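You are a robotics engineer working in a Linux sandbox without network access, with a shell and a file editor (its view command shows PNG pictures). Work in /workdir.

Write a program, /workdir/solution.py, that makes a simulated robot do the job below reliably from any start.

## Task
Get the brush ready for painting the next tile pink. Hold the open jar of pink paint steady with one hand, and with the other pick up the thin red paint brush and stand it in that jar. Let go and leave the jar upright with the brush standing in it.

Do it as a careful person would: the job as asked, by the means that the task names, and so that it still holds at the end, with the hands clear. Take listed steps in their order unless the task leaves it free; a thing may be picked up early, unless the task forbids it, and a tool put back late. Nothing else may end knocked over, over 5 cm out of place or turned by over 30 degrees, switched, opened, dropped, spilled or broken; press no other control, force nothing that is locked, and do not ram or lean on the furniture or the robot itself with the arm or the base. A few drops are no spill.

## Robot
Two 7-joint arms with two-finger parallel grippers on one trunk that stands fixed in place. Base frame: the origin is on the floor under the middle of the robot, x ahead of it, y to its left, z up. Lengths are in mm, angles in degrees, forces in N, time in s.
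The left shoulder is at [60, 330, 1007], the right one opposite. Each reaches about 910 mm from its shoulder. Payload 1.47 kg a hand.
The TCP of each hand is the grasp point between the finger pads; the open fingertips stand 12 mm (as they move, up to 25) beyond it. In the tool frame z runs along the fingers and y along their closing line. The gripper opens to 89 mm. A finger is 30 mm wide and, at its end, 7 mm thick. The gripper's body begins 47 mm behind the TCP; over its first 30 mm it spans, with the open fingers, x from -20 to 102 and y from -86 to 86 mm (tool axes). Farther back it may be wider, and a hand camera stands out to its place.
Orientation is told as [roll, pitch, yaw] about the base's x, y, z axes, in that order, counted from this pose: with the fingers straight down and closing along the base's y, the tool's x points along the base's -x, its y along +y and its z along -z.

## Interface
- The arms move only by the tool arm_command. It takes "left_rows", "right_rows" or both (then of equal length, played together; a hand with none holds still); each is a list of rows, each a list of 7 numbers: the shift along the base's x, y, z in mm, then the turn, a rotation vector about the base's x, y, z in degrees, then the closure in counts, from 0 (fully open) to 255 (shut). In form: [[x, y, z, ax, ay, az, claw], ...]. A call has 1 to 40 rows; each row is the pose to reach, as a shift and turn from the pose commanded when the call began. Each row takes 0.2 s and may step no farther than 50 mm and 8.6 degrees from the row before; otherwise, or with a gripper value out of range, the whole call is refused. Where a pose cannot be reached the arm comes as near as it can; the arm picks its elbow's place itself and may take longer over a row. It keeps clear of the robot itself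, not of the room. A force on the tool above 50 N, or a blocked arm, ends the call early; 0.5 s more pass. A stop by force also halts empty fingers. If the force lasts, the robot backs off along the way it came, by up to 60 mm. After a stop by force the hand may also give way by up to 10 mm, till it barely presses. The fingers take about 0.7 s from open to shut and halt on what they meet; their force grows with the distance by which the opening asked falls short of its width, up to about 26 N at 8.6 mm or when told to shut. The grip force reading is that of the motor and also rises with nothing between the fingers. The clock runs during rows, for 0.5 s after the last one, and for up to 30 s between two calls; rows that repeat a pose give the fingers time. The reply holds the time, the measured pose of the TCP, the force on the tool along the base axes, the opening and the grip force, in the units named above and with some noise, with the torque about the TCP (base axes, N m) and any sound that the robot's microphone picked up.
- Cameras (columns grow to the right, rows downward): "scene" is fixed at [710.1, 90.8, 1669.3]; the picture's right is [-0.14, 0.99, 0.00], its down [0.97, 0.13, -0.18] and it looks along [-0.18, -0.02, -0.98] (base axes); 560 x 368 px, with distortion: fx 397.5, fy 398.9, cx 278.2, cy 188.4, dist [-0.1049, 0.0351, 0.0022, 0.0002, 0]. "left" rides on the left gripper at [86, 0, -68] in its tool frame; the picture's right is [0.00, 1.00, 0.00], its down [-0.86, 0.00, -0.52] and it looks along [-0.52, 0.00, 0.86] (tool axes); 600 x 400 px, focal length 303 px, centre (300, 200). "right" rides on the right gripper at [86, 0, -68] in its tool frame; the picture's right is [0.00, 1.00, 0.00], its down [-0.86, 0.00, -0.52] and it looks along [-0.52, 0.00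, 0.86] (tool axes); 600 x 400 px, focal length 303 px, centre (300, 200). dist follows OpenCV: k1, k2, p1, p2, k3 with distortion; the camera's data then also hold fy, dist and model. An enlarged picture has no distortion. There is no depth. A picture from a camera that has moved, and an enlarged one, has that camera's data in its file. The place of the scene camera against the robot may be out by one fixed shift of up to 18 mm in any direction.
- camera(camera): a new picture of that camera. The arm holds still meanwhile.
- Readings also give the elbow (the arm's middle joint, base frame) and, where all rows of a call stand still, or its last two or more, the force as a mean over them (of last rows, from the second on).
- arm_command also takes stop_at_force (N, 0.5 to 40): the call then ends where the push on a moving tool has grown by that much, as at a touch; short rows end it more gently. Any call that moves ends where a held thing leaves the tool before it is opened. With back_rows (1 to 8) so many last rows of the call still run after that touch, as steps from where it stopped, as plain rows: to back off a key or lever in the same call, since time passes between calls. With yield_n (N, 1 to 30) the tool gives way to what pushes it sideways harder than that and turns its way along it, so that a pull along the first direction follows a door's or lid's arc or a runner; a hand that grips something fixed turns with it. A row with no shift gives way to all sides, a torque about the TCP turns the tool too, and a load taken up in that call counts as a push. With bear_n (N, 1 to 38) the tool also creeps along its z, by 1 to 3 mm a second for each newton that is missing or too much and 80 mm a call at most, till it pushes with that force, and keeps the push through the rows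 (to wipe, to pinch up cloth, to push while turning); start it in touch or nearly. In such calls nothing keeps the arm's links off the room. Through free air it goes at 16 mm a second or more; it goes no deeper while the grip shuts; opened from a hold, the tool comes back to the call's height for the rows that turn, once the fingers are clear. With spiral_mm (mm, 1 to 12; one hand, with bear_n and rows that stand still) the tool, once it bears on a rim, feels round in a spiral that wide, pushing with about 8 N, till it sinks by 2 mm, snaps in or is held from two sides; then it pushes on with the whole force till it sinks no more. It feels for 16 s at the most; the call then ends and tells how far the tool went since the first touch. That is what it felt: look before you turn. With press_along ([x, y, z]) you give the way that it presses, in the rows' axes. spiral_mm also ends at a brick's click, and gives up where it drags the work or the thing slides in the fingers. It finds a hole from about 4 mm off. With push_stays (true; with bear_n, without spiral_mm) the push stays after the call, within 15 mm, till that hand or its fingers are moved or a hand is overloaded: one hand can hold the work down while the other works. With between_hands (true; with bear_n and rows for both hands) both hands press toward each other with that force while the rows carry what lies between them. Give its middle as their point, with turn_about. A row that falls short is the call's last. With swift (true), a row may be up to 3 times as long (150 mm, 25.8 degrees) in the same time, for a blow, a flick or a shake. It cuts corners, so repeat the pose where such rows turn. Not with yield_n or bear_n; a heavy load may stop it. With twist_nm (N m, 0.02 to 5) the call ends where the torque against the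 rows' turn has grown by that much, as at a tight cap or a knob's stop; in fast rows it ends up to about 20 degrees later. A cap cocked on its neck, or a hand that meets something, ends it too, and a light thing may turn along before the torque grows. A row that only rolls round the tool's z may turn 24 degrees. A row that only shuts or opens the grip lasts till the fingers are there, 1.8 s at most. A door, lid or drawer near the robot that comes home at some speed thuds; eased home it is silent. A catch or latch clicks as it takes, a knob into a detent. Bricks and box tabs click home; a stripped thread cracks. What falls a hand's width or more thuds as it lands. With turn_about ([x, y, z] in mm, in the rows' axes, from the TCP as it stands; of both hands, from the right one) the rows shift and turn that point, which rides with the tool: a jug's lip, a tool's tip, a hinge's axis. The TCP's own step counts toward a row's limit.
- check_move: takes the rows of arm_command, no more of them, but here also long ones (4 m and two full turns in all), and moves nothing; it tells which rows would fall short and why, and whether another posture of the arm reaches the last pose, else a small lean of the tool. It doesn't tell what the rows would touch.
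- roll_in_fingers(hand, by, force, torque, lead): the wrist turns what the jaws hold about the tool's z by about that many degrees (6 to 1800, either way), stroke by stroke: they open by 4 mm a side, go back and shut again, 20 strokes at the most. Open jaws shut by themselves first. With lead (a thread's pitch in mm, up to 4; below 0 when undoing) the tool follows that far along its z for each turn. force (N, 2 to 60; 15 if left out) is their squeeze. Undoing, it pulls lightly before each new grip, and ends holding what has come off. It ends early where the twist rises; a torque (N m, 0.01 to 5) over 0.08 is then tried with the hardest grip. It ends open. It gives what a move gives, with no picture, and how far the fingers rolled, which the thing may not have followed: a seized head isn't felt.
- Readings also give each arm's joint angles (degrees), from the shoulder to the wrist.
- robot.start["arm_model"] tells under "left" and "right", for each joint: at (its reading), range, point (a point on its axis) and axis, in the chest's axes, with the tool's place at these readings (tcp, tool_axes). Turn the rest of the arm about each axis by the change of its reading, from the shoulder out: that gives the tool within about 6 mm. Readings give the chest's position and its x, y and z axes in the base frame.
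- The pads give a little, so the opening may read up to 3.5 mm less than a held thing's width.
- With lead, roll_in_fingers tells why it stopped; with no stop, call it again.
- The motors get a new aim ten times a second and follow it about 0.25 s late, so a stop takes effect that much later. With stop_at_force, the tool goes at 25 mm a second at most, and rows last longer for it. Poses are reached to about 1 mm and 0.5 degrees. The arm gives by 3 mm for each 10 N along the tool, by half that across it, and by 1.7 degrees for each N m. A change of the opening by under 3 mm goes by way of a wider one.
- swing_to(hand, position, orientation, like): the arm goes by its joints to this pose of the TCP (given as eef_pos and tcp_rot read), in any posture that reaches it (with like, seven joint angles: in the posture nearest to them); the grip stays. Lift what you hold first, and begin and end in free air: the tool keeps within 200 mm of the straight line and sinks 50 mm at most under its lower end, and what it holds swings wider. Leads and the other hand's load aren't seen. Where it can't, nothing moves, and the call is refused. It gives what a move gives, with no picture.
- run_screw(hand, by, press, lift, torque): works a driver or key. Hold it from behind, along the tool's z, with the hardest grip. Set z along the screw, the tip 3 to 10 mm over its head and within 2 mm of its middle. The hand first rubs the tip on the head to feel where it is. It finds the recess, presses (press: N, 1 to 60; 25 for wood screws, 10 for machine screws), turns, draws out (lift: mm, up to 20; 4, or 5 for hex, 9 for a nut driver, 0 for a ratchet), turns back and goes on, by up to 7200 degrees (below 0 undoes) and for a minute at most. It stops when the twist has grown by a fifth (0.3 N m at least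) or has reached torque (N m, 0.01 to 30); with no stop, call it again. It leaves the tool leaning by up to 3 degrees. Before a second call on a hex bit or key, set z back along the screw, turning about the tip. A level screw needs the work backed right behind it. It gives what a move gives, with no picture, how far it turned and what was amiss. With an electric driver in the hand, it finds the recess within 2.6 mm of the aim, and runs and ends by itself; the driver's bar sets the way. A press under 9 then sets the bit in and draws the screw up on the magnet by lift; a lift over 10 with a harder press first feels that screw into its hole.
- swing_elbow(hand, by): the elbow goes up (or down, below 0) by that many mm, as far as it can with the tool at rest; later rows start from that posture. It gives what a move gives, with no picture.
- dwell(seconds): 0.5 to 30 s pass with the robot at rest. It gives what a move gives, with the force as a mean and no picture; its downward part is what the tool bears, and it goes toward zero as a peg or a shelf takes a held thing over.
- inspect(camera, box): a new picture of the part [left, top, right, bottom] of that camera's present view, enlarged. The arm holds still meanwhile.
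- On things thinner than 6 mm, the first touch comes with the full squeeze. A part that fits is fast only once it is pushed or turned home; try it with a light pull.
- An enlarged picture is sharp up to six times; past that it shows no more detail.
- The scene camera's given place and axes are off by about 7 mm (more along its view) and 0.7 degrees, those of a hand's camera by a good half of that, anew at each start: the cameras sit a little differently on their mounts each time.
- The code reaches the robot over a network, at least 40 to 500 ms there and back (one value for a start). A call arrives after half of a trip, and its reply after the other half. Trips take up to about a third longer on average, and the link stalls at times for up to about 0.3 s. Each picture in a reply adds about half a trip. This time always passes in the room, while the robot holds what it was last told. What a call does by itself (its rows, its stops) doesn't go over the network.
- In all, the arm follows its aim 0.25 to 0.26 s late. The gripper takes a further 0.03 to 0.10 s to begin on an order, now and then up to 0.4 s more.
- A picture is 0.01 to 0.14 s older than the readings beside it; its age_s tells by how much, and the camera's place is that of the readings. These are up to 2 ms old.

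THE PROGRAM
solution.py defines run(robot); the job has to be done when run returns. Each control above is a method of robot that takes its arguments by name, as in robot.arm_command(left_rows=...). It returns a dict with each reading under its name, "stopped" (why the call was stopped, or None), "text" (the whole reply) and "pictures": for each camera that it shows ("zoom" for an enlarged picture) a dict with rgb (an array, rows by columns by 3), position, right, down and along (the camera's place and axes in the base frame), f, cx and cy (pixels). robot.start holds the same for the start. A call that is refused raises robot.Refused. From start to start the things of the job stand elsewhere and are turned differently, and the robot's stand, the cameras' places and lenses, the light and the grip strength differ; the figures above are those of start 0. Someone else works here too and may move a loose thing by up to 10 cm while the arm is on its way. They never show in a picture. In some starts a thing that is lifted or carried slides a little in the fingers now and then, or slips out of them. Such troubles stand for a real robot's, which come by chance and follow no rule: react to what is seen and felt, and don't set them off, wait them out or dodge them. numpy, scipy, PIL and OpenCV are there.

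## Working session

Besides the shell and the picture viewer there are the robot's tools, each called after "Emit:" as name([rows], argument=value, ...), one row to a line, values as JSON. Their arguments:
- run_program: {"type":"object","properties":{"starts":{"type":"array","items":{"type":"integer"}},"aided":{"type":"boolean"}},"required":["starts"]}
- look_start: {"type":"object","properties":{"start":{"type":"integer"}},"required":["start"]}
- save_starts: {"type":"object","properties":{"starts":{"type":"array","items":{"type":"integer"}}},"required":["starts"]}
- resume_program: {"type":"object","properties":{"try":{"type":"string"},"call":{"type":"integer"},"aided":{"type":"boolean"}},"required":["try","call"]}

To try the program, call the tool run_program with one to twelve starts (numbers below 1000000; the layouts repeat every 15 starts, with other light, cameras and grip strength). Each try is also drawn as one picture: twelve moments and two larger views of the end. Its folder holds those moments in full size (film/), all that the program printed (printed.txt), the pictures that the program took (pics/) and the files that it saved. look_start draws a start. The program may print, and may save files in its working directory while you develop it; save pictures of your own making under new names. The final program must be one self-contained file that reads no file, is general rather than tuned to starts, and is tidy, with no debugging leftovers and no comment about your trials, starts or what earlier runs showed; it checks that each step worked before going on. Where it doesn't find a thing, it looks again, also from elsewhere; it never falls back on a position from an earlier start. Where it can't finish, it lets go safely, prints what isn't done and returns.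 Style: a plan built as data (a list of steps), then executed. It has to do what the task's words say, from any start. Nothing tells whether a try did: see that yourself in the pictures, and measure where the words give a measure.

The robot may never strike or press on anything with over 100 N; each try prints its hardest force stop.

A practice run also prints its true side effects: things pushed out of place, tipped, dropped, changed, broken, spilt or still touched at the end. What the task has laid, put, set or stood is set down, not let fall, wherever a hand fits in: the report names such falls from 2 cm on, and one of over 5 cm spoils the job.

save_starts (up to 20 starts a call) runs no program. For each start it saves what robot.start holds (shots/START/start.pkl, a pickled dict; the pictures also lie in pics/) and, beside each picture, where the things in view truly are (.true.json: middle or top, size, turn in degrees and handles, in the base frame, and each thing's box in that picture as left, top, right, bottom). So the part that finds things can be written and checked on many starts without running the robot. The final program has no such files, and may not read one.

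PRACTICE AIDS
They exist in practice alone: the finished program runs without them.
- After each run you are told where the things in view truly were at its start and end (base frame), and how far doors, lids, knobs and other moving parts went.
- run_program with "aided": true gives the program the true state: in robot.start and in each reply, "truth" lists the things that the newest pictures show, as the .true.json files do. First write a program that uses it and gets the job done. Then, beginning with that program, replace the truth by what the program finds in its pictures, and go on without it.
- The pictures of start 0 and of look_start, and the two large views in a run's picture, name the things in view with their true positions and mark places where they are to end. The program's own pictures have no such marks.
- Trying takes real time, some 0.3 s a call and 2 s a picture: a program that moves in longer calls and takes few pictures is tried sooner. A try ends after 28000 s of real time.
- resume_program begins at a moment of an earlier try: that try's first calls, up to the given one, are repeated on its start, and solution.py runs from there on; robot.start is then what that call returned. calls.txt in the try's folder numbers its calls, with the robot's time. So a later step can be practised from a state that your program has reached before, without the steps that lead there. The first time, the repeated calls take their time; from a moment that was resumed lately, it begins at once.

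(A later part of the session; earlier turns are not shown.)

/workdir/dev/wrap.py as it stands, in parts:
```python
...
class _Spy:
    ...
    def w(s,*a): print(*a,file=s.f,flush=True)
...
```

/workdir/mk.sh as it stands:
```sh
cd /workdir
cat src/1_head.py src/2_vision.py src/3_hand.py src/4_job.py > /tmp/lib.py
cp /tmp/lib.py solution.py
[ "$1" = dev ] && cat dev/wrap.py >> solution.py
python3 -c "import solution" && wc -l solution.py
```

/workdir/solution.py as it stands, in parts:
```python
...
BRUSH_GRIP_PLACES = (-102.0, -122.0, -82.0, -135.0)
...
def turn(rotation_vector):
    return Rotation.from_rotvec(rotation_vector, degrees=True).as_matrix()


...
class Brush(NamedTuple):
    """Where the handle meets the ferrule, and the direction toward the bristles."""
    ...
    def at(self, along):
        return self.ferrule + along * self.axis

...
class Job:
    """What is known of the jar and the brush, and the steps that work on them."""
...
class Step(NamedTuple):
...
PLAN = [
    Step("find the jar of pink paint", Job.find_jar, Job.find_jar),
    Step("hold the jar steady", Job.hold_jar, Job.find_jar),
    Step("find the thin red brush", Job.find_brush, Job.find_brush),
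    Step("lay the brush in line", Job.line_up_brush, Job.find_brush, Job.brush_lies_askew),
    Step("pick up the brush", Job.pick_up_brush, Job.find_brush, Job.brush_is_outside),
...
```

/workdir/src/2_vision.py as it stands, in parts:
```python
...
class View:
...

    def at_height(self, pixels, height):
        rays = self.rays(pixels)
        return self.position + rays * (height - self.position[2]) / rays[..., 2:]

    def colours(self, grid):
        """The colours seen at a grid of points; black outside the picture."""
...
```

Emit:
run_program(starts=[46,47,48,49,50,51,52,53,54,55,56,57])

```text
start 46: the program ran to its end; ended at 115 s after 70 calls; force stops 0; side effects: none; picture: runs/010_start46/film.png
truly, at the start (base frame, mm): paint jar middle [779.0, 120.0, 754.0], turned -119.0 degrees; fine paint brush middle [545.0, -126.0, 723.0], turned -43.0 degrees; sanding disc middle [540.0, -235.0, 720.0], turned -135.0 degrees; folding palette middle [592.0, -172.0, 728.0], turned -135.0 degrees; spray bottle button middle [629.0, -399.0, 861.0], slid to -0.0 (shut 0.0, open 4.0); flat paint brush middle [610.0, -273.0, 737.0], turned -70.0 degrees; bear dish middle [724.0, -27.0, 736.0], turned -139.0 degrees; paint pot cap middle [803.0, 18.0, 763.0], turned 19.0 degrees
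truly, at the end (base frame, mm): paint jar middle [780.0, 121.0, 754.0], turned -119.0 degrees; fine paint brush middle [763.0, 96.0, 813.0], turned 131.0 degrees; bear dish middle [724.0, -27.0, 736.0], turned -139.0 degrees; paint pot cap middle [803.0, 18.0, 763.0], turned 19.0 degrees; paint pot cap middle [826.0, 44.0, 763.0], turned 10.0 degrees; paint pot middle [826.0, 44.0, 746.0], turned 10.0 degrees; paint pot middle [803.0, 18.0, 746.0], turned 19.0 degrees; panda tile middle [804.0, -38.0, 730.0], turned -137.0 degrees; bubble wrap middle [897.0, 180.0, 724.0], its own corners [[921.0, 230.0, 739.0], [857.0, 154.0, 735.0], [876.0, 131.0, 738.0], [939.0, 206.0, 735.0]], 90% lying open; paint pot cap middle [851.0, 23.0, 763.0], turned 1.0 degrees; piglet tile middle [759.0, -133.0, 730.0], turned -143.0 degrees; folding palette middle [592.0, -172.0, 728.0], turned -135.0 degrees; cutting mat middle [746.0, -159.0, 721.0], turned -135.0 degrees; paint pot cap middle [876.0, 1.0, 763.0], turned -8.0 degrees; paint pot middle [876.0, 1.0, 746.0], turned -8.0 degrees; cow tile middle [854.0, -79.0, 730.0], turned -147.0 degrees
truly, parts that move: spray bottle button slides from 0 (shut) to 4 (open) mm: -0 at the start, -0 to -0 on the way, -0 at the end; palette lid turns from 0 (shut) to 180 (open) degrees: 180 at the start, 180 to 180 on the way, 180 at the end
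Done: the brush stands in the upright jar and both hands are clear.

start 47: the program ran to its end; ended at 125 s after 71 calls; force stops 0; side effects: none; picture: runs/010_start47/film.png
truly, at the start (base frame, mm): paint jar middle [805.0, 128.0, 756.0], turned -84.0 degrees; fine paint brush middle [545.0, -126.0, 723.0], turned -43.0 degrees; folding palette middle [592.0, -172.0, 728.0], turned -135.0 degrees; sanding disc middle [540.0, -235.0, 720.0], turned -135.0 degrees; flat paint brush middle [610.0, -273.0, 737.0], turned -70.0 degrees; spray bottle button middle [629.0, -400.0, 861.0], slid to -0.0 (shut 0.0, open 4.0); spray head middle [629.0, -400.0, 788.0], turned -115.0 degrees; palette lid middle [665.0, -246.0, 725.0], turned to 180.0 degrees (shut 0.0, open 180.0); round paint brush middle [717.0, -224.0, 736.0], turned 97.0 degrees; bear dish middle [724.0, -28.0, 736.0], turned -139.0 degrees; spray bottle middle [629.0, -400.0, 780.0], turned -115.0 degrees; marker middle [652.0, -344.0, 729.0], turned -48.0 degrees; cutting mat middle [746.0, -159.0, 721.0], turned -135.0 degrees; piglet tile middle [759.0, -134.0, 730.0], turned -143.0 degrees; marker cap middle [706.0, -296.0, 730.0], turned -48.0 degrees
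truly, at the end (base frame, mm): paint jar middle [807.0, 129.0, 756.0], turned -84.0 degrees; fine paint brush middle [792.0, 106.0, 815.0], turned 128.0 degrees; bear dish middle [724.0, -28.0, 736.0], turned -140.0 degrees; paint pot cap middle [803.0, 18.0, 763.0], turned 19.0 degrees; paint pot cap middle [826.0, 44.0, 763.0], turned 10.0 degrees; paint pot middle [803.0, 18.0, 746.0], turned 19.0 degrees; paint pot middle [826.0, 44.0, 746.0], turned 10.0 degrees; bubble wrap middle [897.0, 180.0, 724.0], its own corners [[921.0, 229.0, 739.0], [857.0, 153.0, 735.0], [876.0, 131.0, 738.0], [939.0, 206.0, 735.0]], 90% lying open; paint pot cap middle [851.0, 22.0, 763.0], turned 1.0 degrees; panda tile middle [804.0, -38.0, 730.0], turned -137.0 degrees; piglet tile middle [759.0, -134.0, 730.0], turned -143.0 degrees; paint pot cap middle [876.0, 1.0, 763.0], turned -8.0 degrees; paint pot middle [876.0, 1.0, 746.0], turned -8.0 degrees; cutting mat middle [746.0, -159.0, 721.0], turned -135.0 degrees; folding palette middle [592.0, -172.0, 728.0], turned -135.0 degrees; paint pot cap middle [900.0, -21.0, 763.0], turned -17.0 degrees
truly, parts that move: spray bottle button slides from 0 (shut) to 4 (open) mm: -0 at the start, -0 to -0 on the way, -0 at the end; palette lid turns from 0 (shut) to 180 (open) degrees: 180 at the start, 180 to 180 on the way, 180 at the end
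Done: the brush stands in the upright jar and both hands are clear.

start 48: the program ran to its end; ended at 131 s after 71 calls; force stops 0; side effects: none; picture: runs/010_start48/film.png
truly, at the start (base frame, mm): paint jar middle [809.0, 135.0, 754.0], turned -147.0 degrees; fine paint brush middle [545.0, -126.0, 723.0], turned -43.0 degrees; spray bottle button middle [629.0, -399.0, 861.0], slid to -0.0 (shut 0.0, open 4.0); sanding disc middle [540.0, -235.0, 720.0], turned -135.0 degrees; spray head middle [629.0, -399.0, 788.0], turned -115.0 degrees; folding palette middle [592.0, -172.0, 728.0], turned -135.0 degrees; flat paint brush middle [610.0, -273.0, 737.0], turned -70.0 degrees; spray bottle middle [629.0, -399.0, 780.0], turned -115.0 degrees; palette lid middle [665.0, -246.0, 725.0], turned to 180.0 degrees (shut 0.0, open 180.0); marker middle [652.0, -344.0, 729.0], turned -48.0 degrees; round paint brush middle [717.0, -223.0, 736.0], turned 97.0 degrees; marker cap middle [706.0, -296.0, 730.0], turned -48.0 degrees; paint tube middle [690.0, -362.0, 729.0], turned -98.0 degrees; paint tube middle [662.0, -416.0, 727.0], turned 117.0 degrees; cutting mat middle [746.0, -159.0, 721.0], turned -135.0 degrees; small tube cap middle [721.0, -367.0, 731.0], turned -98.0 degrees
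truly, at the end (base frame, mm): paint jar middle [809.0, 135.0, 754.0], turned -146.0 degrees; fine paint brush middle [793.0, 111.0, 814.0], turned 139.0 degrees; bear dish middle [724.0, -27.0, 736.0], turned -139.0 degrees; paint pot cap middle [803.0, 18.0, 763.0], turned 19.0 degrees; paint pot middle [803.0, 18.0, 746.0], turned 19.0 degrees; paint pot cap middle [826.0, 44.0, 763.0], turned 10.0 degrees; paint pot middle [826.0, 44.0, 746.0], turned 10.0 degrees; bubble wrap middle [897.0, 180.0, 724.0], its own corners [[921.0, 230.0, 739.0], [857.0, 154.0, 735.0], [876.0, 131.0, 738.0], [939.0, 206.0, 735.0]], 90% lying open; paint pot cap middle [851.0, 23.0, 763.0], turned 1.0 degrees; panda tile middle [804.0, -38.0, 730.0], turned -137.0 degrees; paint pot cap middle [876.0, 1.0, 763.0], turned -8.0 degrees; piglet tile middle [759.0, -133.0, 730.0], turned -143.0 degrees; paint pot middle [876.0, 1.0, 746.0], turned -8.0 degrees; cutting mat middle [746.0, -159.0, 721.0], turned -135.0 degrees; paint pot cap middle [900.0, -21.0, 763.0], turned -17.0 degrees; paint pot rack middle [876.0, -23.0, 733.0], turned -131.0 degrees
truly, parts that move: spray bottle button slides from 0 (shut) to 4 (open) mm: -0 at the start, -0 to -0 on the way, -0 at the end; palette lid turns from 0 (shut) to 180 (open) degrees: 180 at the start, 180 to 180 on the way, 180 at the end
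Done: the brush stands in the upright jar and both hands are clear.

start 49: the program ran to its end; ended at 127 s after 71 calls; force stops 0; side effects: none; picture: runs/010_start49/film.png
truly, at the start (base frame, mm): paint jar middle [796.0, 125.0, 756.0], turned -40.0 degrees; fine paint brush middle [545.0, -126.0, 723.0], turned -43.0 degrees; sanding disc middle [540.0, -235.0, 720.0], turned -135.0 degrees; folding palette middle [592.0, -172.0, 728.0], turned -135.0 degrees; spray bottle button middle [629.0, -399.0, 861.0], slid to -0.0 (shut 0.0, open 4.0)
truly, at the end (base frame, mm): paint jar middle [800.0, 127.0, 756.0], turned -38.0 degrees; fine paint brush middle [788.0, 102.0, 815.0], turned 122.0 degrees; bear dish middle [724.0, -27.0, 736.0], turned -140.0 degrees; paint pot cap middle [803.0, 18.0, 763.0], turned 19.0 degrees; paint pot cap middle [826.0, 44.0, 763.0], turned 10.0 degrees; paint pot middle [803.0, 18.0, 746.0], turned 19.0 degrees; paint pot middle [826.0, 44.0, 746.0], turned 10.0 degrees; bubble wrap middle [897.0, 180.0, 724.0], its own corners [[921.0, 230.0, 739.0], [857.0, 154.0, 735.0], [876.0, 131.0, 738.0], [939.0, 206.0, 735.0]], 90% lying open; panda tile middle [804.0, -38.0, 730.0], turned -137.0 degrees; paint pot cap middle [851.0, 23.0, 763.0], turned 1.0 degrees; piglet tile middle [759.0, -134.0, 730.0], turned -143.0 degrees; paint pot cap middle [876.0, 1.0, 763.0], turned -8.0 degrees; folding palette middle [593.0, -172.0, 728.0], turned -135.0 degrees; cutting mat middle [747.0, -159.0, 721.0], turned -135.0 degrees; paint pot middle [876.0, 1.0, 746.0], turned -8.0 degrees; cow tile middle [854.0, -79.0, 730.0], turned -147.0 degrees
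truly, parts that move: spray bottle button slides from 0 (shut) to 4 (open) mm: -0 at the start, -0 to -0 on the way, -0 at the end; palette lid turns from 0 (shut) to 180 (open) degrees: 180 at the start, 180 to 180 on the way, 180 at the end
Done: the brush stands in the upright jar and both hands are clear.

start 50: the program ran to its end; ended at 134 s after 71 calls; force stops 0; side effects: none; picture: runs/010_start50/film.png
truly, at the start (base frame, mm): paint jar middle [738.0, 78.0, 754.0], turned 169.0 degrees; fine paint brush middle [510.0, -161.0, 723.0], turned -43.0 degrees; spray bottle button middle [594.0, -435.0, 861.0], slid to -0.0 (shut 0.0, open 4.0); sanding disc middle [504.0, -271.0, 720.0], turned -135.0 degrees; folding palette middle [556.0, -208.0, 728.0], turned -135.0 degrees; spray head middle [594.0, -435.0, 788.0], turned -115.0 degrees; flat paint brush middle [575.0, -308.0, 737.0], turned -70.0 degrees; palette lid middle [630.0, -281.0, 725.0], turned to 180.0 degrees (shut 0.0, open 180.0); spray bottle middle [594.0, -435.0, 780.0], turned -115.0 degrees; round paint brush middle [682.0, -259.0, 736.0], turned 97.0 degrees; marker middle [616.0, -379.0, 729.0], turned -48.0 degrees; marker cap middle [671.0, -331.0, 730.0], turned -48.0 degrees
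truly, at the end (base frame, mm): paint jar middle [738.0, 79.0, 754.0], turned 170.0 degrees; fine paint brush middle [721.0, 55.0, 813.0], turned 130.0 degrees; bear dish middle [688.0, -63.0, 736.0], turned -139.0 degrees; paint pot cap middle [768.0, -17.0, 763.0], turned 19.0 degrees; paint pot cap middle [791.0, 9.0, 763.0], turned 10.0 degrees; paint pot middle [791.0, 9.0, 746.0], turned 10.0 degrees; paint pot middle [768.0, -17.0, 746.0], turned 19.0 degrees; bubble wrap middle [862.0, 145.0, 724.0], its own corners [[885.0, 194.0, 739.0], [822.0, 118.0, 735.0], [840.0, 95.0, 738.0], [903.0, 171.0, 735.0]], 90% lying open; panda tile middle [768.0, -73.0, 730.0], turned -137.0 degrees; paint pot cap middle [816.0, -13.0, 763.0], turned 1.0 degrees; folding palette middle [556.0, -207.0, 728.0], turned -135.0 degrees; piglet tile middle [723.0, -169.0, 730.0], turned -143.0 degrees; cutting mat middle [711.0, -194.0, 721.0], turned -135.0 degrees; paint pot cap middle [840.0, -34.0, 763.0], turned -8.0 degrees; paint pot middle [840.0, -35.0, 746.0], turned -8.0 degrees; cow tile middle [819.0, -114.0, 730.0], turned -147.0 degrees
truly, parts that move: spray bottle button slides from 0 (shut) to 4 (open) mm: -0 at the start, -0 to -0 on the way, -0 at the end; palette lid turns from 0 (shut) to 180 (open) degrees: 180 at the start, 180 to 180 on the way, 180 at the end
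Done: the brush stands in the upright jar and both hands are clear.

start 51: the program ran to its end; ended at 121 s after 71 calls; force stops 0; side effects: none; picture: runs/010_start51/film.png
truly, at the start (base frame, mm): paint jar middle [841.0, 157.0, 756.0], turned 127.0 degrees; fine paint brush middle [581.0, -90.0, 723.0], turned -43.0 degrees; sanding disc middle [575.0, -200.0, 720.0], turned -135.0 degrees; spray bottle button middle [665.0, -364.0, 861.0], slid to -0.0 (shut 0.0, open 4.0); folding palette middle [627.0, -137.0, 728.0], turned -135.0 degrees; spray head middle [665.0, -364.0, 788.0], turned -115.0 degrees; flat paint brush middle [646.0, -238.0, 737.0], turned -70.0 degrees; spray bottle middle [665.0, -364.0, 780.0], turned -115.0 degrees; palette lid middle [700.0, -210.0, 725.0], turned to 180.0 degrees (shut 0.0, open 180.0); marker middle [687.0, -308.0, 729.0], turned -48.0 degrees; round paint brush middle [752.0, -188.0, 736.0], turned 97.0 degrees; marker cap middle [741.0, -260.0, 730.0], turned -48.0 degrees
truly, at the end (base frame, mm): paint jar middle [842.0, 158.0, 756.0], turned 127.0 degrees; fine paint brush middle [824.0, 139.0, 816.0], turned 131.0 degrees; bear dish middle [759.0, 8.0, 736.0], turned -139.0 degrees; paint pot cap middle [839.0, 53.0, 763.0], turned 19.0 degrees; paint pot cap middle [862.0, 80.0, 763.0], turned 10.0 degrees; paint pot middle [862.0, 80.0, 746.0], turned 10.0 degrees; paint pot middle [838.0, 53.0, 746.0], turned 19.0 degrees; bubble wrap middle [933.0, 215.0, 724.0], its own corners [[956.0, 265.0, 739.0], [893.0, 189.0, 735.0], [911.0, 166.0, 738.0], [974.0, 241.0, 735.0]], 90% lying open; panda tile middle [839.0, -2.0, 730.0], turned -137.0 degrees; paint pot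 cap middle [886.0, 58.0, 763.0], turned 1.0 degrees; piglet tile middle [794.0, -98.0, 730.0], turned -143.0 degrees; paint pot cap middle [911.0, 36.0, 763.0], turned -8.0 degrees; cutting mat middle [782.0, -123.0, 721.0], turned -135.0 degrees; paint pot middle [911.0, 36.0, 746.0], turned -8.0 degrees; folding palette middle [627.0, -137.0, 728.0], turned -135.0 degrees; cow tile middle [890.0, -43.0, 730.0], turned -147.0 degrees
truly, parts that move: spray bottle button slides from 0 (shut) to 4 (open) mm: -0 at the start, -0 to -0 on the way, -0 at the end; palette lid turns from 0 (shut) to 180 (open) degrees: 180 at the start, 180 to 180 on the way, 180 at the end
Done: the brush stands in the upright jar and both hands are clear.

start 52: the program ran to its end; ended at 108 s after 71 calls; force stops 0; side effects: none; picture: runs/010_start52/film.png
truly, at the start (base frame, mm): paint jar middle [833.0, 173.0, 754.0], turned 32.0 degrees; fine paint brush middle [581.0, -90.0, 723.0], turned -43.0 degrees; sanding disc middle [575.0, -200.0, 720.0], turned -135.0 degrees; folding palette middle [627.0, -137.0, 728.0], turned -135.0 degrees; flat paint brush middle [646.0, -238.0, 737.0], turned -70.0 degrees; spray bottle button middle [665.0, -364.0, 861.0], slid to -0.0 (shut 0.0, open 4.0); spray head middle [665.0, -364.0, 788.0], turned -115.0 degrees; palette lid middle [700.0, -210.0, 725.0], turned to 180.0 degrees (shut 0.0, open 180.0); spray bottle middle [665.0, -364.0, 780.0], turned -115.0 degrees; round paint brush middle [752.0, -188.0, 736.0], turned 97.0 degrees; marker middle [687.0, -308.0, 729.0], turned -48.0 degrees; bear dish middle [759.0, 8.0, 736.0], turned -139.0 degrees; marker cap middle [741.0, -260.0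, 730.0], turned -48.0 degrees; cutting mat middle [782.0, -123.0, 721.0], turned -135.0 degrees; piglet tile middle [794.0, -98.0, 730.0], turned -143.0 degrees
truly, at the end (base frame, mm): paint jar middle [832.0, 172.0, 754.0], turned 32.0 degrees; fine paint brush middle [817.0, 148.0, 813.0], turned 139.0 degrees; bear dish middle [759.0, 8.0, 736.0], turned -139.0 degrees; paint pot cap middle [838.0, 53.0, 763.0], turned 19.0 degrees; paint pot middle [838.0, 53.0, 746.0], turned 19.0 degrees; paint pot cap middle [862.0, 80.0, 763.0], turned 10.0 degrees; paint pot middle [862.0, 80.0, 746.0], turned 10.0 degrees; bubble wrap middle [933.0, 215.0, 724.0], its own corners [[956.0, 265.0, 739.0], [893.0, 189.0, 735.0], [911.0, 166.0, 738.0], [974.0, 241.0, 735.0]], 90% lying open; paint pot cap middle [886.0, 58.0, 763.0], turned 1.0 degrees; panda tile middle [839.0, -2.0, 730.0], turned -137.0 degrees; piglet tile middle [794.0, -98.0, 730.0], turned -143.0 degrees; paint pot cap middle [911.0, 36.0, 763.0], turned -8.0 degrees; paint pot middle [911.0, 36.0, 746.0], turned -8.0 degrees; cutting mat middle [782.0, -123.0, 721.0], turned -135.0 degrees; folding palette middle [627.0, -137.0, 728.0], turned -135.0 degrees; paint pot cap middle [936.0, 15.0, 763.0], turned -17.0 degrees
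truly, parts that move: spray bottle button slides from 0 (shut) to 4 (open) mm: -0 at the start, -0 to -0 on the way, -0 at the end; palette lid turns from 0 (shut) to 180 (open) degrees: 180 at the start, 180 to 180 on the way, 180 at the end
Done: the brush stands in the upright jar and both hands are clear.

start 53: the program ran to its end; ended at 115 s after 71 calls; force stops 0; side effects: none; picture: runs/010_start53/film.png
truly, at the start (base frame, mm): paint jar middle [803.0, 121.0, 756.0], turned -19.0 degrees; fine paint brush middle [545.0, -126.0, 723.0], turned -43.0 degrees; sanding disc middle [540.0, -235.0, 720.0], turned -135.0 degrees; folding palette middle [592.0, -172.0, 728.0], turned -135.0 degrees; spray bottle button middle [629.0, -399.0, 861.0], slid to -0.0 (shut 0.0, open 4.0); flat paint brush middle [610.0, -273.0, 737.0], turned -70.0 degrees; spray head middle [629.0, -399.0, 788.0], turned -115.0 degrees; palette lid middle [665.0, -246.0, 725.0], turned to 180.0 degrees (shut 0.0, open 180.0); spray bottle middle [629.0, -399.0, 780.0], turned -115.0 degrees; round paint brush middle [717.0, -223.0, 736.0], turned 97.0 degrees; marker middle [652.0, -344.0, 729.0], turned -48.0 degrees; marker cap middle [706.0, -296.0, 730.0], turned -48.0 degrees; bear dish middle [724.0, -27.0, 736.0], turned -139.0 degrees; cutting mat middle [746.0, -159.0, 721.0], turned -135.0 degrees; piglet tile middle [759.0, -133.0, 730.0], turned -143.0 degrees; paint tube middle [690.0, -362.0, 729.0], turned -98.0 degrees
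truly, at the end (base frame, mm): paint jar middle [804.0, 122.0, 756.0], turned -20.0 degrees; fine paint brush middle [786.0, 104.0, 816.0], turned 129.0 degrees; bear dish middle [724.0, -28.0, 736.0], turned -140.0 degrees; paint pot cap middle [803.0, 18.0, 763.0], turned 19.0 degrees; paint pot cap middle [826.0, 44.0, 763.0], turned 10.0 degrees; paint pot middle [826.0, 44.0, 746.0], turned 10.0 degrees; paint pot middle [803.0, 18.0, 746.0], turned 19.0 degrees; bubble wrap middle [897.0, 180.0, 724.0], its own corners [[921.0, 230.0, 739.0], [857.0, 154.0, 735.0], [876.0, 131.0, 738.0], [939.0, 206.0, 735.0]], 90% lying open; panda tile middle [804.0, -38.0, 730.0], turned -137.0 degrees; paint pot cap middle [851.0, 23.0, 763.0], turned 1.0 degrees; piglet tile middle [759.0, -134.0, 730.0], turned -143.0 degrees; paint pot cap middle [876.0, 1.0, 763.0], turned -8.0 degrees; cutting mat middle [746.0, -159.0, 721.0], turned -135.0 degrees; folding palette middle [592.0, -172.0, 728.0], turned -135.0 degrees; paint pot middle [876.0, 1.0, 746.0], turned -8.0 degrees; cow tile middle [854.0, -79.0, 730.0], turned -147.0 degrees
truly, parts that move: spray bottle button slides from 0 (shut) to 4 (open) mm: -0 at the start, -0 to -0 on the way, -0 at the end; palette lid turns from 0 (shut) to 180 (open) degrees: 180 at the start, 180 to 180 on the way, 180 at the end
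Done: the brush stands in the upright jar and both hands are clear.

start 54: the program ran to its end; ended at 105 s after 71 calls; force stops 0; side effects: none; picture: runs/010_start54/film.png
truly, at the start (base frame, mm): paint jar middle [794.0, 131.0, 754.0], turned 11.0 degrees; fine paint brush middle [545.0, -126.0, 723.0], turned -43.0 degrees; sanding disc middle [540.0, -235.0, 720.0], turned -135.0 degrees; folding palette middle [592.0, -172.0, 728.0], turned -135.0 degrees; flat paint brush middle [610.0, -273.0, 737.0], turned -70.0 degrees; spray bottle button middle [629.0, -399.0, 861.0], slid to -0.0 (shut 0.0, open 4.0); spray head middle [629.0, -399.0, 788.0], turned -115.0 degrees; palette lid middle [665.0, -246.0, 725.0], turned to 180.0 degrees (shut 0.0, open 180.0); spray bottle middle [629.0, -399.0, 780.0], turned -115.0 degrees; round paint brush middle [717.0, -223.0, 736.0], turned 97.0 degrees; marker middle [652.0, -344.0, 729.0], turned -48.0 degrees; marker cap middle [706.0, -296.0, 730.0], turned -48.0 degrees; bear dish middle [724.0, -27.0, 736.0], turned -139.0 degrees; cutting mat middle [746.0, -159.0, 721.0], turned -135.0 degrees; piglet tile middle [759.0, -133.0, 730.0], turned -143.0 degrees; paint tube middle [690.0, -362.0, 729.0], turned -98.0 degrees
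truly, at the end (base frame, mm): paint jar middle [795.0, 131.0, 754.0], turned 11.0 degrees; fine paint brush middle [775.0, 108.0, 813.0], turned 135.0 degrees; bear dish middle [724.0, -27.0, 736.0], turned -139.0 degrees; paint pot cap middle [803.0, 18.0, 763.0], turned 19.0 degrees; paint pot middle [803.0, 18.0, 746.0], turned 19.0 degrees; paint pot cap middle [826.0, 44.0, 763.0], turned 10.0 degrees; paint pot middle [826.0, 44.0, 746.0], turned 10.0 degrees; bubble wrap middle [897.0, 180.0, 724.0], its own corners [[921.0, 230.0, 739.0], [857.0, 154.0, 735.0], [876.0, 131.0, 738.0], [939.0, 206.0, 735.0]], 90% lying open; panda tile middle [804.0, -38.0, 730.0], turned -137.0 degrees; paint pot cap middle [851.0, 23.0, 763.0], turned 1.0 degrees; piglet tile middle [759.0, -133.0, 730.0], turned -143.0 degrees; paint pot cap middle [876.0, 1.0, 763.0], turned -8.0 degrees; folding palette middle [592.0, -172.0, 728.0], turned -135.0 degrees; cutting mat middle [746.0, -159.0, 721.0], turned -135.0 degrees; paint pot middle [876.0, 1.0, 746.0], turned -8.0 degrees; cow tile middle [854.0, -79.0, 730.0], turned -147.0 degrees
truly, parts that move: spray bottle button slides from 0 (shut) to 4 (open) mm: -0 at the start, -0 to -0 on the way, -0 at the end; palette lid turns from 0 (shut) to 180 (open) degrees: 180 at the start, 180 to 180 on the way, 180 at the end
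Done: the brush stands in the upright jar and both hands are clear.

start 55: the program ran to its end; ended at 115 s after 71 calls; force stops 0; side effects: none; picture: runs/010_start55/film.png
truly, at the start (base frame, mm): paint jar middle [775.0, 119.0, 754.0], turned -45.0 degrees; fine paint brush middle [581.0, -90.0, 723.0], turned -43.0 degrees; sanding disc middle [575.0, -200.0, 720.0], turned -135.0 degrees; folding palette middle [627.0, -137.0, 728.0], turned -135.0 degrees; flat paint brush middle [646.0, -238.0, 737.0], turned -70.0 degrees; spray bottle button middle [665.0, -364.0, 861.0], slid to -0.0 (shut 0.0, open 4.0); spray head middle [665.0, -364.0, 788.0], turned -115.0 degrees; palette lid middle [700.0, -210.0, 725.0], turned to 180.0 degrees (shut 0.0, open 180.0); spray bottle middle [665.0, -364.0, 780.0], turned -115.0 degrees; marker middle [687.0, -308.0, 729.0], turned -48.0 degrees; round paint brush middle [752.0, -188.0, 736.0], turned 97.0 degrees; marker cap middle [741.0, -260.0, 730.0], turned -48.0 degrees; bear dish middle [759.0, 8.0, 736.0], turned -139.0 degrees; cutting mat middle [782.0, -123.0, 721.0], turned -135.0 degrees; piglet tile middle [794.0, -98.0, 730.0], turned -143.0 degrees
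truly, at the end (base frame, mm): paint jar middle [775.0, 118.0, 754.0], turned -45.0 degrees; fine paint brush middle [758.0, 94.0, 813.0], turned 134.0 degrees; bear dish middle [759.0, 8.0, 736.0], turned -139.0 degrees; paint pot cap middle [838.0, 53.0, 763.0], turned 19.0 degrees; paint pot cap middle [862.0, 80.0, 763.0], turned 10.0 degrees; folding palette middle [627.0, -137.0, 728.0], turned -135.0 degrees; paint pot middle [838.0, 53.0, 746.0], turned 19.0 degrees; paint pot middle [862.0, 80.0, 746.0], turned 10.0 degrees; piglet tile middle [794.0, -98.0, 730.0], turned -143.0 degrees; paint pot cap middle [886.0, 58.0, 763.0], turned 1.0 degrees; panda tile middle [839.0, -2.0, 730.0], turned -137.0 degrees; cutting mat middle [782.0, -123.0, 721.0], turned -135.0 degrees; bubble wrap middle [933.0, 215.0, 724.0], its own corners [[956.0, 265.0, 739.0], [893.0, 189.0, 735.0], [911.0, 166.0, 738.0], [974.0, 241.0, 735.0]], 90% lying open; sanding disc middle [575.0, -200.0, 720.0], turned -135.0 degrees; round paint brush middle [753.0, -188.0, 736.0], turned 97.0 degrees; palette lid middle [701.0, -210.0, 725.0], turned to 180.0 degrees (shut 0.0, open 180.0)
truly, parts that move: spray bottle button slides from 0 (shut) to 4 (open) mm: -0 at the start, -0 to -0 on the way, -0 at the end; palette lid turns from 0 (shut) to 180 (open) degrees: 180 at the start, 180 to 180 on the way, 180 at the end
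Done: the brush stands in the upright jar and both hands are clear.

start 56: the program ran to its end; ended at 111 s after 71 calls; force stops 0; side effects: none; picture: runs/010_start56/film.png
truly, at the start (base frame, mm): paint jar middle [789.0, 50.0, 756.0], turned -85.0 degrees; fine paint brush middle [545.0, -196.0, 723.0], turned -43.0 degrees; folding palette middle [592.0, -243.0, 728.0], turned -135.0 degrees; sanding disc middle [540.0, -306.0, 720.0], turned -135.0 degrees; flat paint brush middle [610.0, -344.0, 737.0], turned -70.0 degrees; spray bottle button middle [629.0, -470.0, 861.0], slid to -0.0 (shut 0.0, open 4.0); palette lid middle [665.0, -316.0, 725.0], turned to 180.0 degrees (shut 0.0, open 180.0); spray head middle [629.0, -470.0, 788.0], turned -115.0 degrees; bear dish middle [724.0, -98.0, 736.0], turned -139.0 degrees; round paint brush middle [717.0, -294.0, 736.0], turned 97.0 degrees; cutting mat middle [746.0, -229.0, 721.0], turned -135.0 degrees; piglet tile middle [759.0, -204.0, 730.0], turned -143.0 degrees; spray bottle middle [629.0, -470.0, 780.0], turned -115.0 degrees; marker middle [652.0, -414.0, 729.0], turned -48.0 degrees; marker cap middle [706.0, -366.0, 730.0], turned -48.0 degrees
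truly, at the end (base frame, mm): paint jar middle [789.0, 50.0, 756.0], turned -85.0 degrees; fine paint brush middle [771.0, 28.0, 815.0], turned 129.0 degrees; bear dish middle [724.0, -98.0, 736.0], turned -139.0 degrees; paint pot cap middle [803.0, -53.0, 763.0], turned 19.0 degrees; paint pot cap middle [826.0, -26.0, 763.0], turned 10.0 degrees; paint pot middle [826.0, -26.0, 746.0], turned 10.0 degrees; paint pot middle [803.0, -53.0, 746.0], turned 19.0 degrees; bubble wrap middle [897.0, 109.0, 724.0], its own corners [[921.0, 159.0, 739.0], [857.0, 83.0, 735.0], [876.0, 60.0, 738.0], [939.0, 135.0, 735.0]], 90% lying open; panda tile middle [804.0, -108.0, 730.0], turned -137.0 degrees; paint pot cap middle [851.0, -48.0, 763.0], turned 1.0 degrees; piglet tile middle [759.0, -204.0, 730.0], turned -143.0 degrees; folding palette middle [592.0, -243.0, 728.0], turned -135.0 degrees; paint pot cap middle [876.0, -70.0, 763.0], turned -8.0 degrees; cutting mat middle [746.0, -229.0, 721.0], turned -135.0 degrees; paint pot middle [876.0, -70.0, 746.0], turned -8.0 degrees; cow tile middle [854.0, -149.0, 730.0], turned -147.0 degrees
truly, parts that move: spray bottle button slides from 0 (shut) to 4 (open) mm: -0 at the start, -0 to -0 on the way, -0 at the end; palette lid turns from 0 (shut) to 180 (open) degrees: 180 at the start, 180 to 180 on the way, 180 at the end
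Done: the brush stands in the upright jar and both hands are clear.

start 57: the program ran to its end; ended at 117 s after 71 calls; force stops 0; side effects: none; picture: runs/010_start57/film.png
truly, at the start (base frame, mm): paint jar middle [731.0, 9.0, 757.0], turned 43.0 degrees; fine paint brush middle [510.0, -161.0, 723.0], turned -43.0 degrees; spray bottle button middle [594.0, -435.0, 861.0], slid to -0.0 (shut 0.0, open 4.0); spray head middle [594.0, -435.0, 788.0], turned -115.0 degrees; sanding disc middle [504.0, -271.0, 720.0], turned -135.0 degrees; flat paint brush middle [575.0, -308.0, 737.0], turned -70.0 degrees; folding palette middle [556.0, -208.0, 728.0], turned -135.0 degrees; spray bottle middle [594.0, -435.0, 780.0], turned -115.0 degrees; palette lid middle [630.0, -281.0, 725.0], turned to 180.0 degrees (shut 0.0, open 180.0); marker middle [616.0, -379.0, 729.0], turned -48.0 degrees; varnish can button middle [735.0, -516.0, 913.0], slid to -0.0 (shut 0.0, open 4.0); round paint brush middle [682.0, -259.0, 736.0], turned 97.0 degrees; marker cap middle [671.0, -331.0, 730.0], turned -48.0 degrees; paint tube middle [654.0, -398.0, 729.0], turned -98.0 degrees; bear dish middle [688.0, -63.0, 736.0], turned -139.0 degrees; paint tube middle [627.0, -451.0, 727.0], turned 117.0 degrees
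truly, at the end (base frame, mm): paint jar middle [730.0, 8.0, 757.0], turned 43.0 degrees; fine paint brush middle [709.0, -13.0, 815.0], turned 127.0 degrees; paint pot cap middle [768.0, -17.0, 763.0], turned 19.0 degrees; paint pot cap middle [791.0, 9.0, 763.0], turned 10.0 degrees; paint pot middle [768.0, -17.0, 746.0], turned 19.0 degrees; paint pot middle [791.0, 9.0, 746.0], turned 10.0 degrees; bear dish middle [688.0, -63.0, 736.0], turned -139.0 degrees; paint pot cap middle [816.0, -13.0, 763.0], turned 1.0 degrees; folding palette middle [556.0, -208.0, 728.0], turned -135.0 degrees; paint pot middle [816.0, -13.0, 746.0], turned 1.0 degrees; panda tile middle [768.0, -73.0, 730.0], turned -137.0 degrees; piglet tile middle [723.0, -169.0, 730.0], turned -143.0 degrees; bubble wrap middle [862.0, 145.0, 724.0], its own corners [[885.0, 194.0, 739.0], [822.0, 118.0, 735.0], [840.0, 95.0, 738.0], [903.0, 171.0, 735.0]], 90% lying open; paint pot cap middle [840.0, -34.0, 763.0], turned -8.0 degrees; cutting mat middle [711.0, -194.0, 721.0], turned -135.0 degrees; paint pot middle [840.0, -35.0, 746.0], turned -8.0 degrees
truly, parts that move: spray bottle button slides from 0 (shut) to 4 (open) mm: -0 at the start, -0 to -0 on the way, -0 at the end; palette lid turns from 0 (shut) to 180 (open) degrees: 180 at the start, 180 to 180 on the way, 180 at the end; varnish can button slides from 0 (shut) to 4 (open) mm: -0 at the start, -0 to -0 on the way, -0 at the end
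Done: the brush stands in the upright jar and both hands are clear.
```

View /workdir/runs/010_start57/film.png

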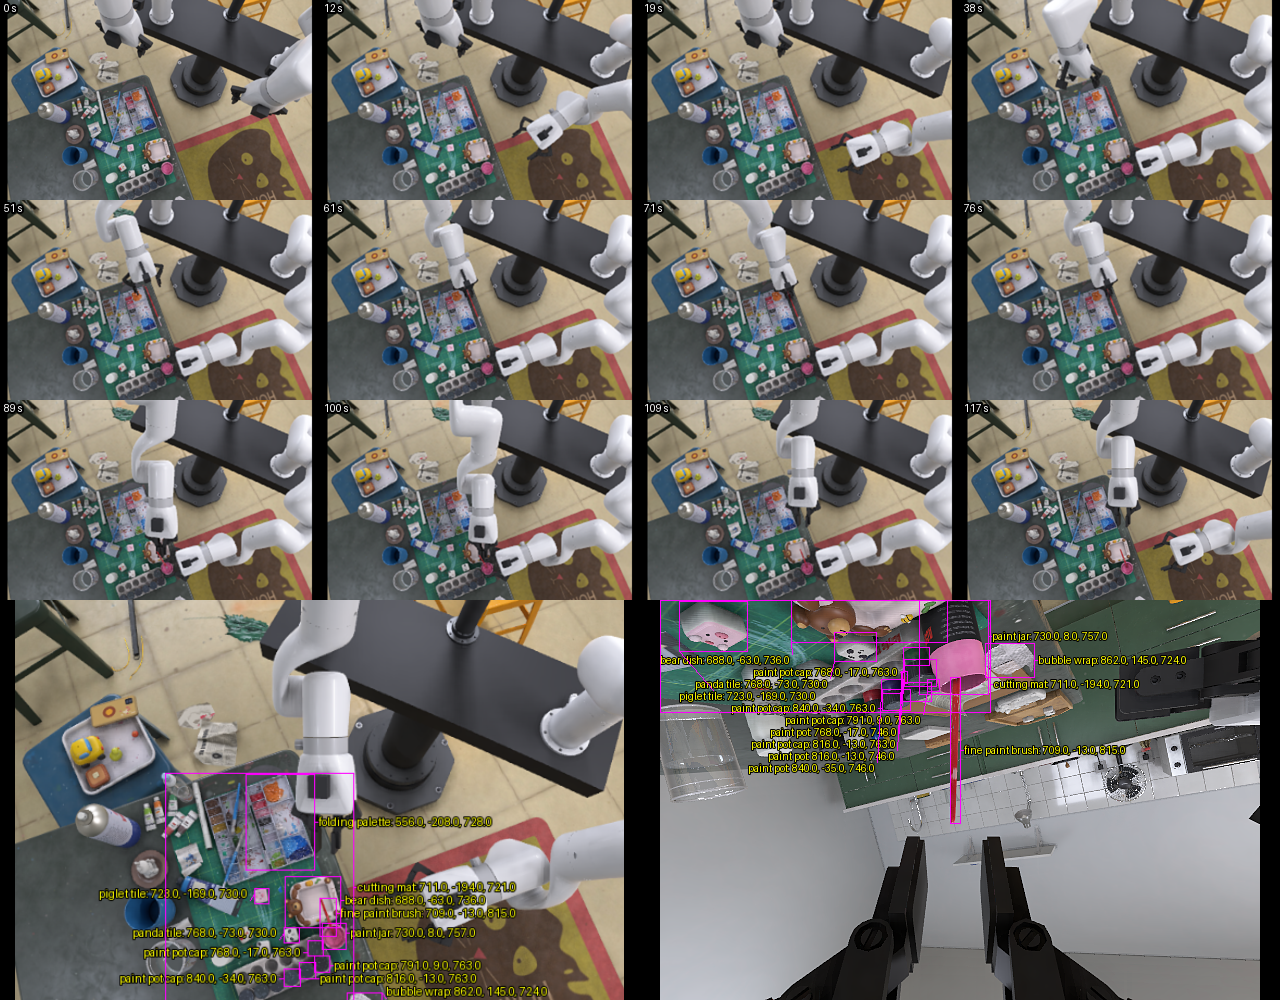

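```bash
cd /workdir && ls runs/010_start57 runs/010_start57/film runs/010_start57/pics | head -120; cat runs/010_start57/calls.txt | cut -c1-160; cat dev/mont.py
```

```text
runs/010_start57:
calls.txt
film
film.png
pics
printed.txt
solution.py

runs/010_start57/film:
00_0s.png
01_12s.png
02_19s.png
03_38s.png
04_51s.png
05_61s.png
06_71s.png
07_76s.png
08_89s.png
09_100s.png
10_109s.png
11_117s.png

runs/010_start57/pics:
000_left.json
000_left.png
000_right.json
000_right.png
000_scene.json
000_scene.png
001_left.json
001_left.png
005_left.json
005_left.png
008_left.json
008_left.png
012_left.json
012_left.png
017_left.json
017_left.png
019_left.json
019_left.png
022_left.json
022_left.png
025_right.json
025_right.png
029_right.json
029_right.png
032_right.json
032_right.png
036_right.json
036_right.png
042_right.json
042_right.png
045_right.json
045_right.png
055_right.json
055_right.png
060_right.json
060_right.png
062_right.json
062_right.png
065_right.json
065_right.png
067_right.json
067_right.png
068_left.json
068_left.png
071_right.json
071_right.png
072_left.json
072_left.png
080_right.json
080_right.png
081_left.json
081_left.png
086_left.json
086_left.png
087_right.json
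087_right.png
088_left.json
088_left.png
1 0.1 s camera
2 4.2 s swing_to
3 5.3 s dwell
4 5.5 s camera
5 8.3 s swing_to
6 9.5 s dwell
7 9.6 s camera
8 12.0 s swing_to
9 13.2 s dwell
10 13.3 s camera
11 16.4 s arm_command
12 16.8 s check_move
13 18.6 s arm_command
14 18.8 s camera
15 23.2 s arm_command
16 23.4 s camera
17 29.7 s arm_command
18 29.9 s camera
19 31.6 s arm_command
20 33.1 s arm_command
21 33.3 s camera
22 37.9 s swing_to
23 39.1 s dwell
24 39.2 s camera
25 41.3 s swing_to
26 42.4 s dwell
27 42.6 s camera
28 44.6 s swing_to
29 45.8 s dwell
30 46.0 s camera
31 51.0 s swing_to
32 52.1 s dwell
33 52.3 s check_move
34 54.1 s arm_command
35 54.3 s camera
36 60.6 s arm_command
37 60.8 s camera
38 65.7 s arm_command
39 67.3 s dwell
40 70.9 s arm_command
41 73.0 s dwell
42 74.5 s arm_command
43 76.3 s arm_command
44 76.5 s camera
45 76.8 s check_move
46 82.3 s arm_command
47 84.0 s arm_command
48 84.1 s camera
49 86.5 s arm_command
50 86.7 s camera
51 89.5 s arm_command
52 89.7 s camera
53 91.9 s arm_command
54 92.0 s camera
55 92.2 s camera
56 95.0 s arm_command
57 95.1 s camera
58 95.4 s camera
59 100.1 s arm_command
60 102.3 s dwell
61 103.8 s arm_command
62 105.2 s arm_command
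63 109.3 s arm_command
64 109.5 s camera
65 109.8 s camera
66 111.4 s arm_command
67 112.9 s arm_command
68 116.5 s arm_command
69 116.7 s camera
70 117.0 s camera
71 117.3 s camera
import sys,cv2,numpy as np,os
out=sys.argv[1]; cols=int(sys.argv[2]); fs=sys.argv[3:]
sc=float(os.environ.get('SC',1))
ims=[]
for f in fs:
    im=cv2.imread(f); im=cv2.resize(im,None,fx=sc,fy=sc,interpolation=cv2.INTER_AREA if sc<1 else cv2.INTER_CUBIC)
    cv2.putText(im,f.replace('runs/','').replace('pics/','')[-32:],(3,14),0,0.45,(0,255,255),1); ims.append(im)
h=max(i.shape[0] for i in ims); w=max(i.shape[1] for i in ims)
ims=[cv2.copyMakeBorder(i,0,h-i.shape[0],0,w-i.shape[1],0) for i in ims]
while len(ims)%cols: ims.append(ims[0]*0)
cv2.imwrite(out,np.vstack([np.hstack(ims[i:i+cols]) for i in range(0,len(ims),cols)]))
```

```bash
cd /workdir && python3 - <<'E'
p='src/2_vision.py'
s=open(p).read()
old='''    def at_height(self, pixels, height):
        rays = self.rays(pixels)
        return self.position + rays * (height - self.position[2]) / rays[..., 2:]

'''
assert old in s
open(p,'w').write(s.replace(old,''))
E
grep -rn at_height dev src | head; cat dev/wrap.py dev/drop.py dev/askew.py dev/show.py; sh mk.sh; cp solution.py /tmp/clean_v2.py
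```

```text
dev/good1.py:202:    def at_height(self, pixels, height):
dev/vis.py:30:    def at_height(self, pixels, height):


# ---- development wrapper
import pickle as _pk, time as _tm, traceback as _tb
np.set_printoptions(precision=1,suppress=True,linewidth=220)
_run=run
class _Spy:
    def __init__(s,r):
        s._r=r; s.start=r.start; s.Refused=r.Refused; s.n=0; s.f=open('log.txt','w'); s.T={}; s.note(r.start)
    def note(s,rep):
        t=rep.get('truth') or []
        t=t['things'] if isinstance(t,dict) else t
        for x in t:
            if x['name'] in('paint jar','fine paint brush'): s.T[x['name'][0]]=x
    def w(s,*a): print(*a,file=s.f,flush=True)
    def __getattr__(s,name):
        def call(**kw):
            s.n+=1
            a={k:(f'{len(v)}x{np.array(v[-1])}' if k.endswith('rows') else np.array(v) if isinstance(v,list) else v) for k,v in kw.items()}
            a=' '.join(f'{k}={v}' for k,v in a.items() if k!='like')
            try: rep=getattr(s._r,name)(**kw)
            except s.Refused as e: s.w(s.n,name,a,'REFUSED',e); raise
            h=kw.get('hand') or ('left' if 'left_rows' in kw else 'right' if 'right_rows' in kw else None)
            if name=='check_move': s.w(s.n,name,a,rep['text'][-170:])
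            elif h: s.w(s.n,name,a,'| t',rep['time'],rep[h+'_eef_pos'],'F',rep[h+'_contact_force'],'gap',rep[h+'_finger_gap'],'q',np.round(rep[h+'_joint angles']).astype(int),(rep['stopped'] or '')[:110])
            elif name in('camera','inspect'):
                s.note(rep); s.w(s.n,name,a,*[(k,x['centre'],x['yaw'],x['tilt']) for k,x in s.T.items()])
            return rep
        return call
def run(robot):
    spy=_Spy(robot)
    def wrap(name):
        f=getattr(Job,name)
        def g(j,*a,**k):
            spy.w('>>',name)
            try: return f(j,*a,**k)
            except Exception as e: spy.w('!!',name,repr(e)); raise
            finally:
                o=['<<',name,'mouth',j.mouth]
                if j.brush: o+=['brush',j.brush.middle,'hdg',round(float(np.degrees(np.arctan2(*j.brush.axis[1::-1]))),1),'tilt',round(float(np.degrees(np.arccos(j.brush.axis[2]))),1)]
                if j.held: o+=['held',j.held.tip,np.round(j.held.axis*100)]
                if j.mouth is not None and 'p' in spy.T: o+=['JERR',j.mouth-34.5*UP-spy.T['p']['centre']]
                if j.brush and 'f' in spy.T: o+=['BERR',j.brush.middle-spy.T['f']['centre']]
                spy.w(*o)
                _pk.dump({'left':j.jar_hand.mount,'right':j.brush_hand.mount},open('mounts.pkl','wb'))
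        setattr(Job,name,g); return f,g
    m=dict(wrap(n) for n in {s.action.__name__ for s in PLAN}|{'check_grip','confirm_brush','grip_brush','lay_brush_down','look_into_jar'})
    PLAN[:]=[Step(s.goal,m[s.action],m[s.retry_from],s.needed) for s in PLAN]
    if '_inject' in globals(): _inject(spy)
    try: _run(spy)
    except Exception: spy.w(_tb.format_exc()); raise

def _inject(spy):
    "practice only: open the fingers once, part-way through the n-th move with the brush"
    rng=np.random.default_rng(int(spy.start['pictures']['scene']['rgb'].sum()))
    st={'n':0,'at':int(rng.choice(_AT)),'share':rng.uniform(0.15,1)}
    mv=Hand.move
    def move(h,*goals,step=30,**g):
        if h.side=='right' and h.opening==0 and h.gap>3:
            st['n']+=1
            if st['n']==st['at']:
                p=h.path(goals,step,7); k=max(1,int(round(st['share']*(len(p)-1))))
                mv(h,*p[1:k+1],step=step+1); h.open_to(9); h.open_to(0)
                print('DROP',st['at'],round(st['share'],2)); spy.w('DROP',st)
                if h.gap<2: raise Slipped('left the tool')
                return mv(h,goals[-1],step=step,**g)
        return mv(h,*goals,step=step,**g)
    Hand.move=move

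def _inject(spy):
    "practice only: first lay the brush askew on the palette, and pretend that the jar was moved"
    rng=np.random.default_rng(int(spy.start['pictures']['scene']['rgb'].sum()))
    k=[s.goal for s in PLAN].index("find the thin red brush")
    st={}
    def mess(j):
        if 'b' in st: return
        st['b']=1
        home=j.home; h=rng.uniform(70,290); ax=turn(h*UP)@unit(level(home.axis))
        mid=home.middle+turn(-90*UP)@home.axis*rng.uniform(45,75)+home.axis*rng.uniform(0,50); mid[2]=738
        print('ASKEW',round(h)); j.home=Brush(mid-BRUSH_MIDDLE*ax,ax); j.pinch=-57
        try:
            j.brush_hand.swing(j.over_brush(pointing(j.brush.axis,25),90)); j.grip_brush(); j.lay_brush_down()
        finally: j.home=home
        spy.w('DROP'); j.find_brush()
    def shift(j):
        if 'j' not in st: st['j']=1; j.mouth=j.mouth+np.r_[rng.uniform(-60,0),rng.uniform(-60,60),0]
    PLAN.insert(k+1,Step('mess',mess,PLAN[k].action))
import sys,os; sys.path[:0]=['dev']
from util import *
fs=[]
for a in sys.argv[2:]:
    if a.isdigit(): fs.append(picfile(d,int(a)))
    elif a.endswith('png'): fs.append(a)
    else: d='runs/'+a
os.system(f"python3 dev/mont.py v/a.png {sys.argv[1]} "+' '.join(fs))
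964 solution.py
```

```bash
cd /workdir && cat > dev/slide.py <<'E'

def _inject(spy):
    "practice only: a wrong belief about where the brush lies and how it sits in the fingers"
    global BRUSH_GRIP_TILT, BRUSH_GRIP_PLACES
    rng=np.random.default_rng(int(spy.start['pictures']['scene']['rgb'].sum()))
    da=rng.choice([-1,1])*rng.uniform(6,16); ds=rng.choice([-1,1])*rng.uniform(4,16); at=int(rng.integers(1,7))
    BRUSH_GRIP_TILT=45+da; BRUSH_GRIP_PLACES=(-102+ds,-102+ds,-122.,-82.)
    print('SLIDE',round(da),round(ds),at)
    st={'n':0}
    cg=Job.check_grip
    def check(j,*h):
        st['n']+=1
        if st['n']==at-1 or at==1==st['n']:
            if at>1: cg(j,*h)
            p=j.held.at(j.pinch); ax=turn(np.array([0,da,0.]))@j.held.axis
            j.pinch=-102.; j.held=Brush(p+102*ax,ax); spy.w('SLIDE',j.held.tip,j.held.axis*100)
            if at>1: return
        return cg(j,*h)
    Job.check_grip=check
    def shift(j):
        if 'b' not in st:
            st['b']=1; d=np.r_[rng.uniform(-60,30),rng.uniform(-60,60),0]; print('SHIFT',d)
            j.brush=Brush(j.brush.ferrule+d,j.brush.axis)
    k=[s.goal for s in PLAN].index("find the thin red brush")
    PLAN.insert(k+1,Step('shift',shift,PLAN[k].action))
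E
sh mk.sh dev; cat dev/slide.py >> solution.py; python3 -c "import solution"
```

```text
1015 solution.py
```

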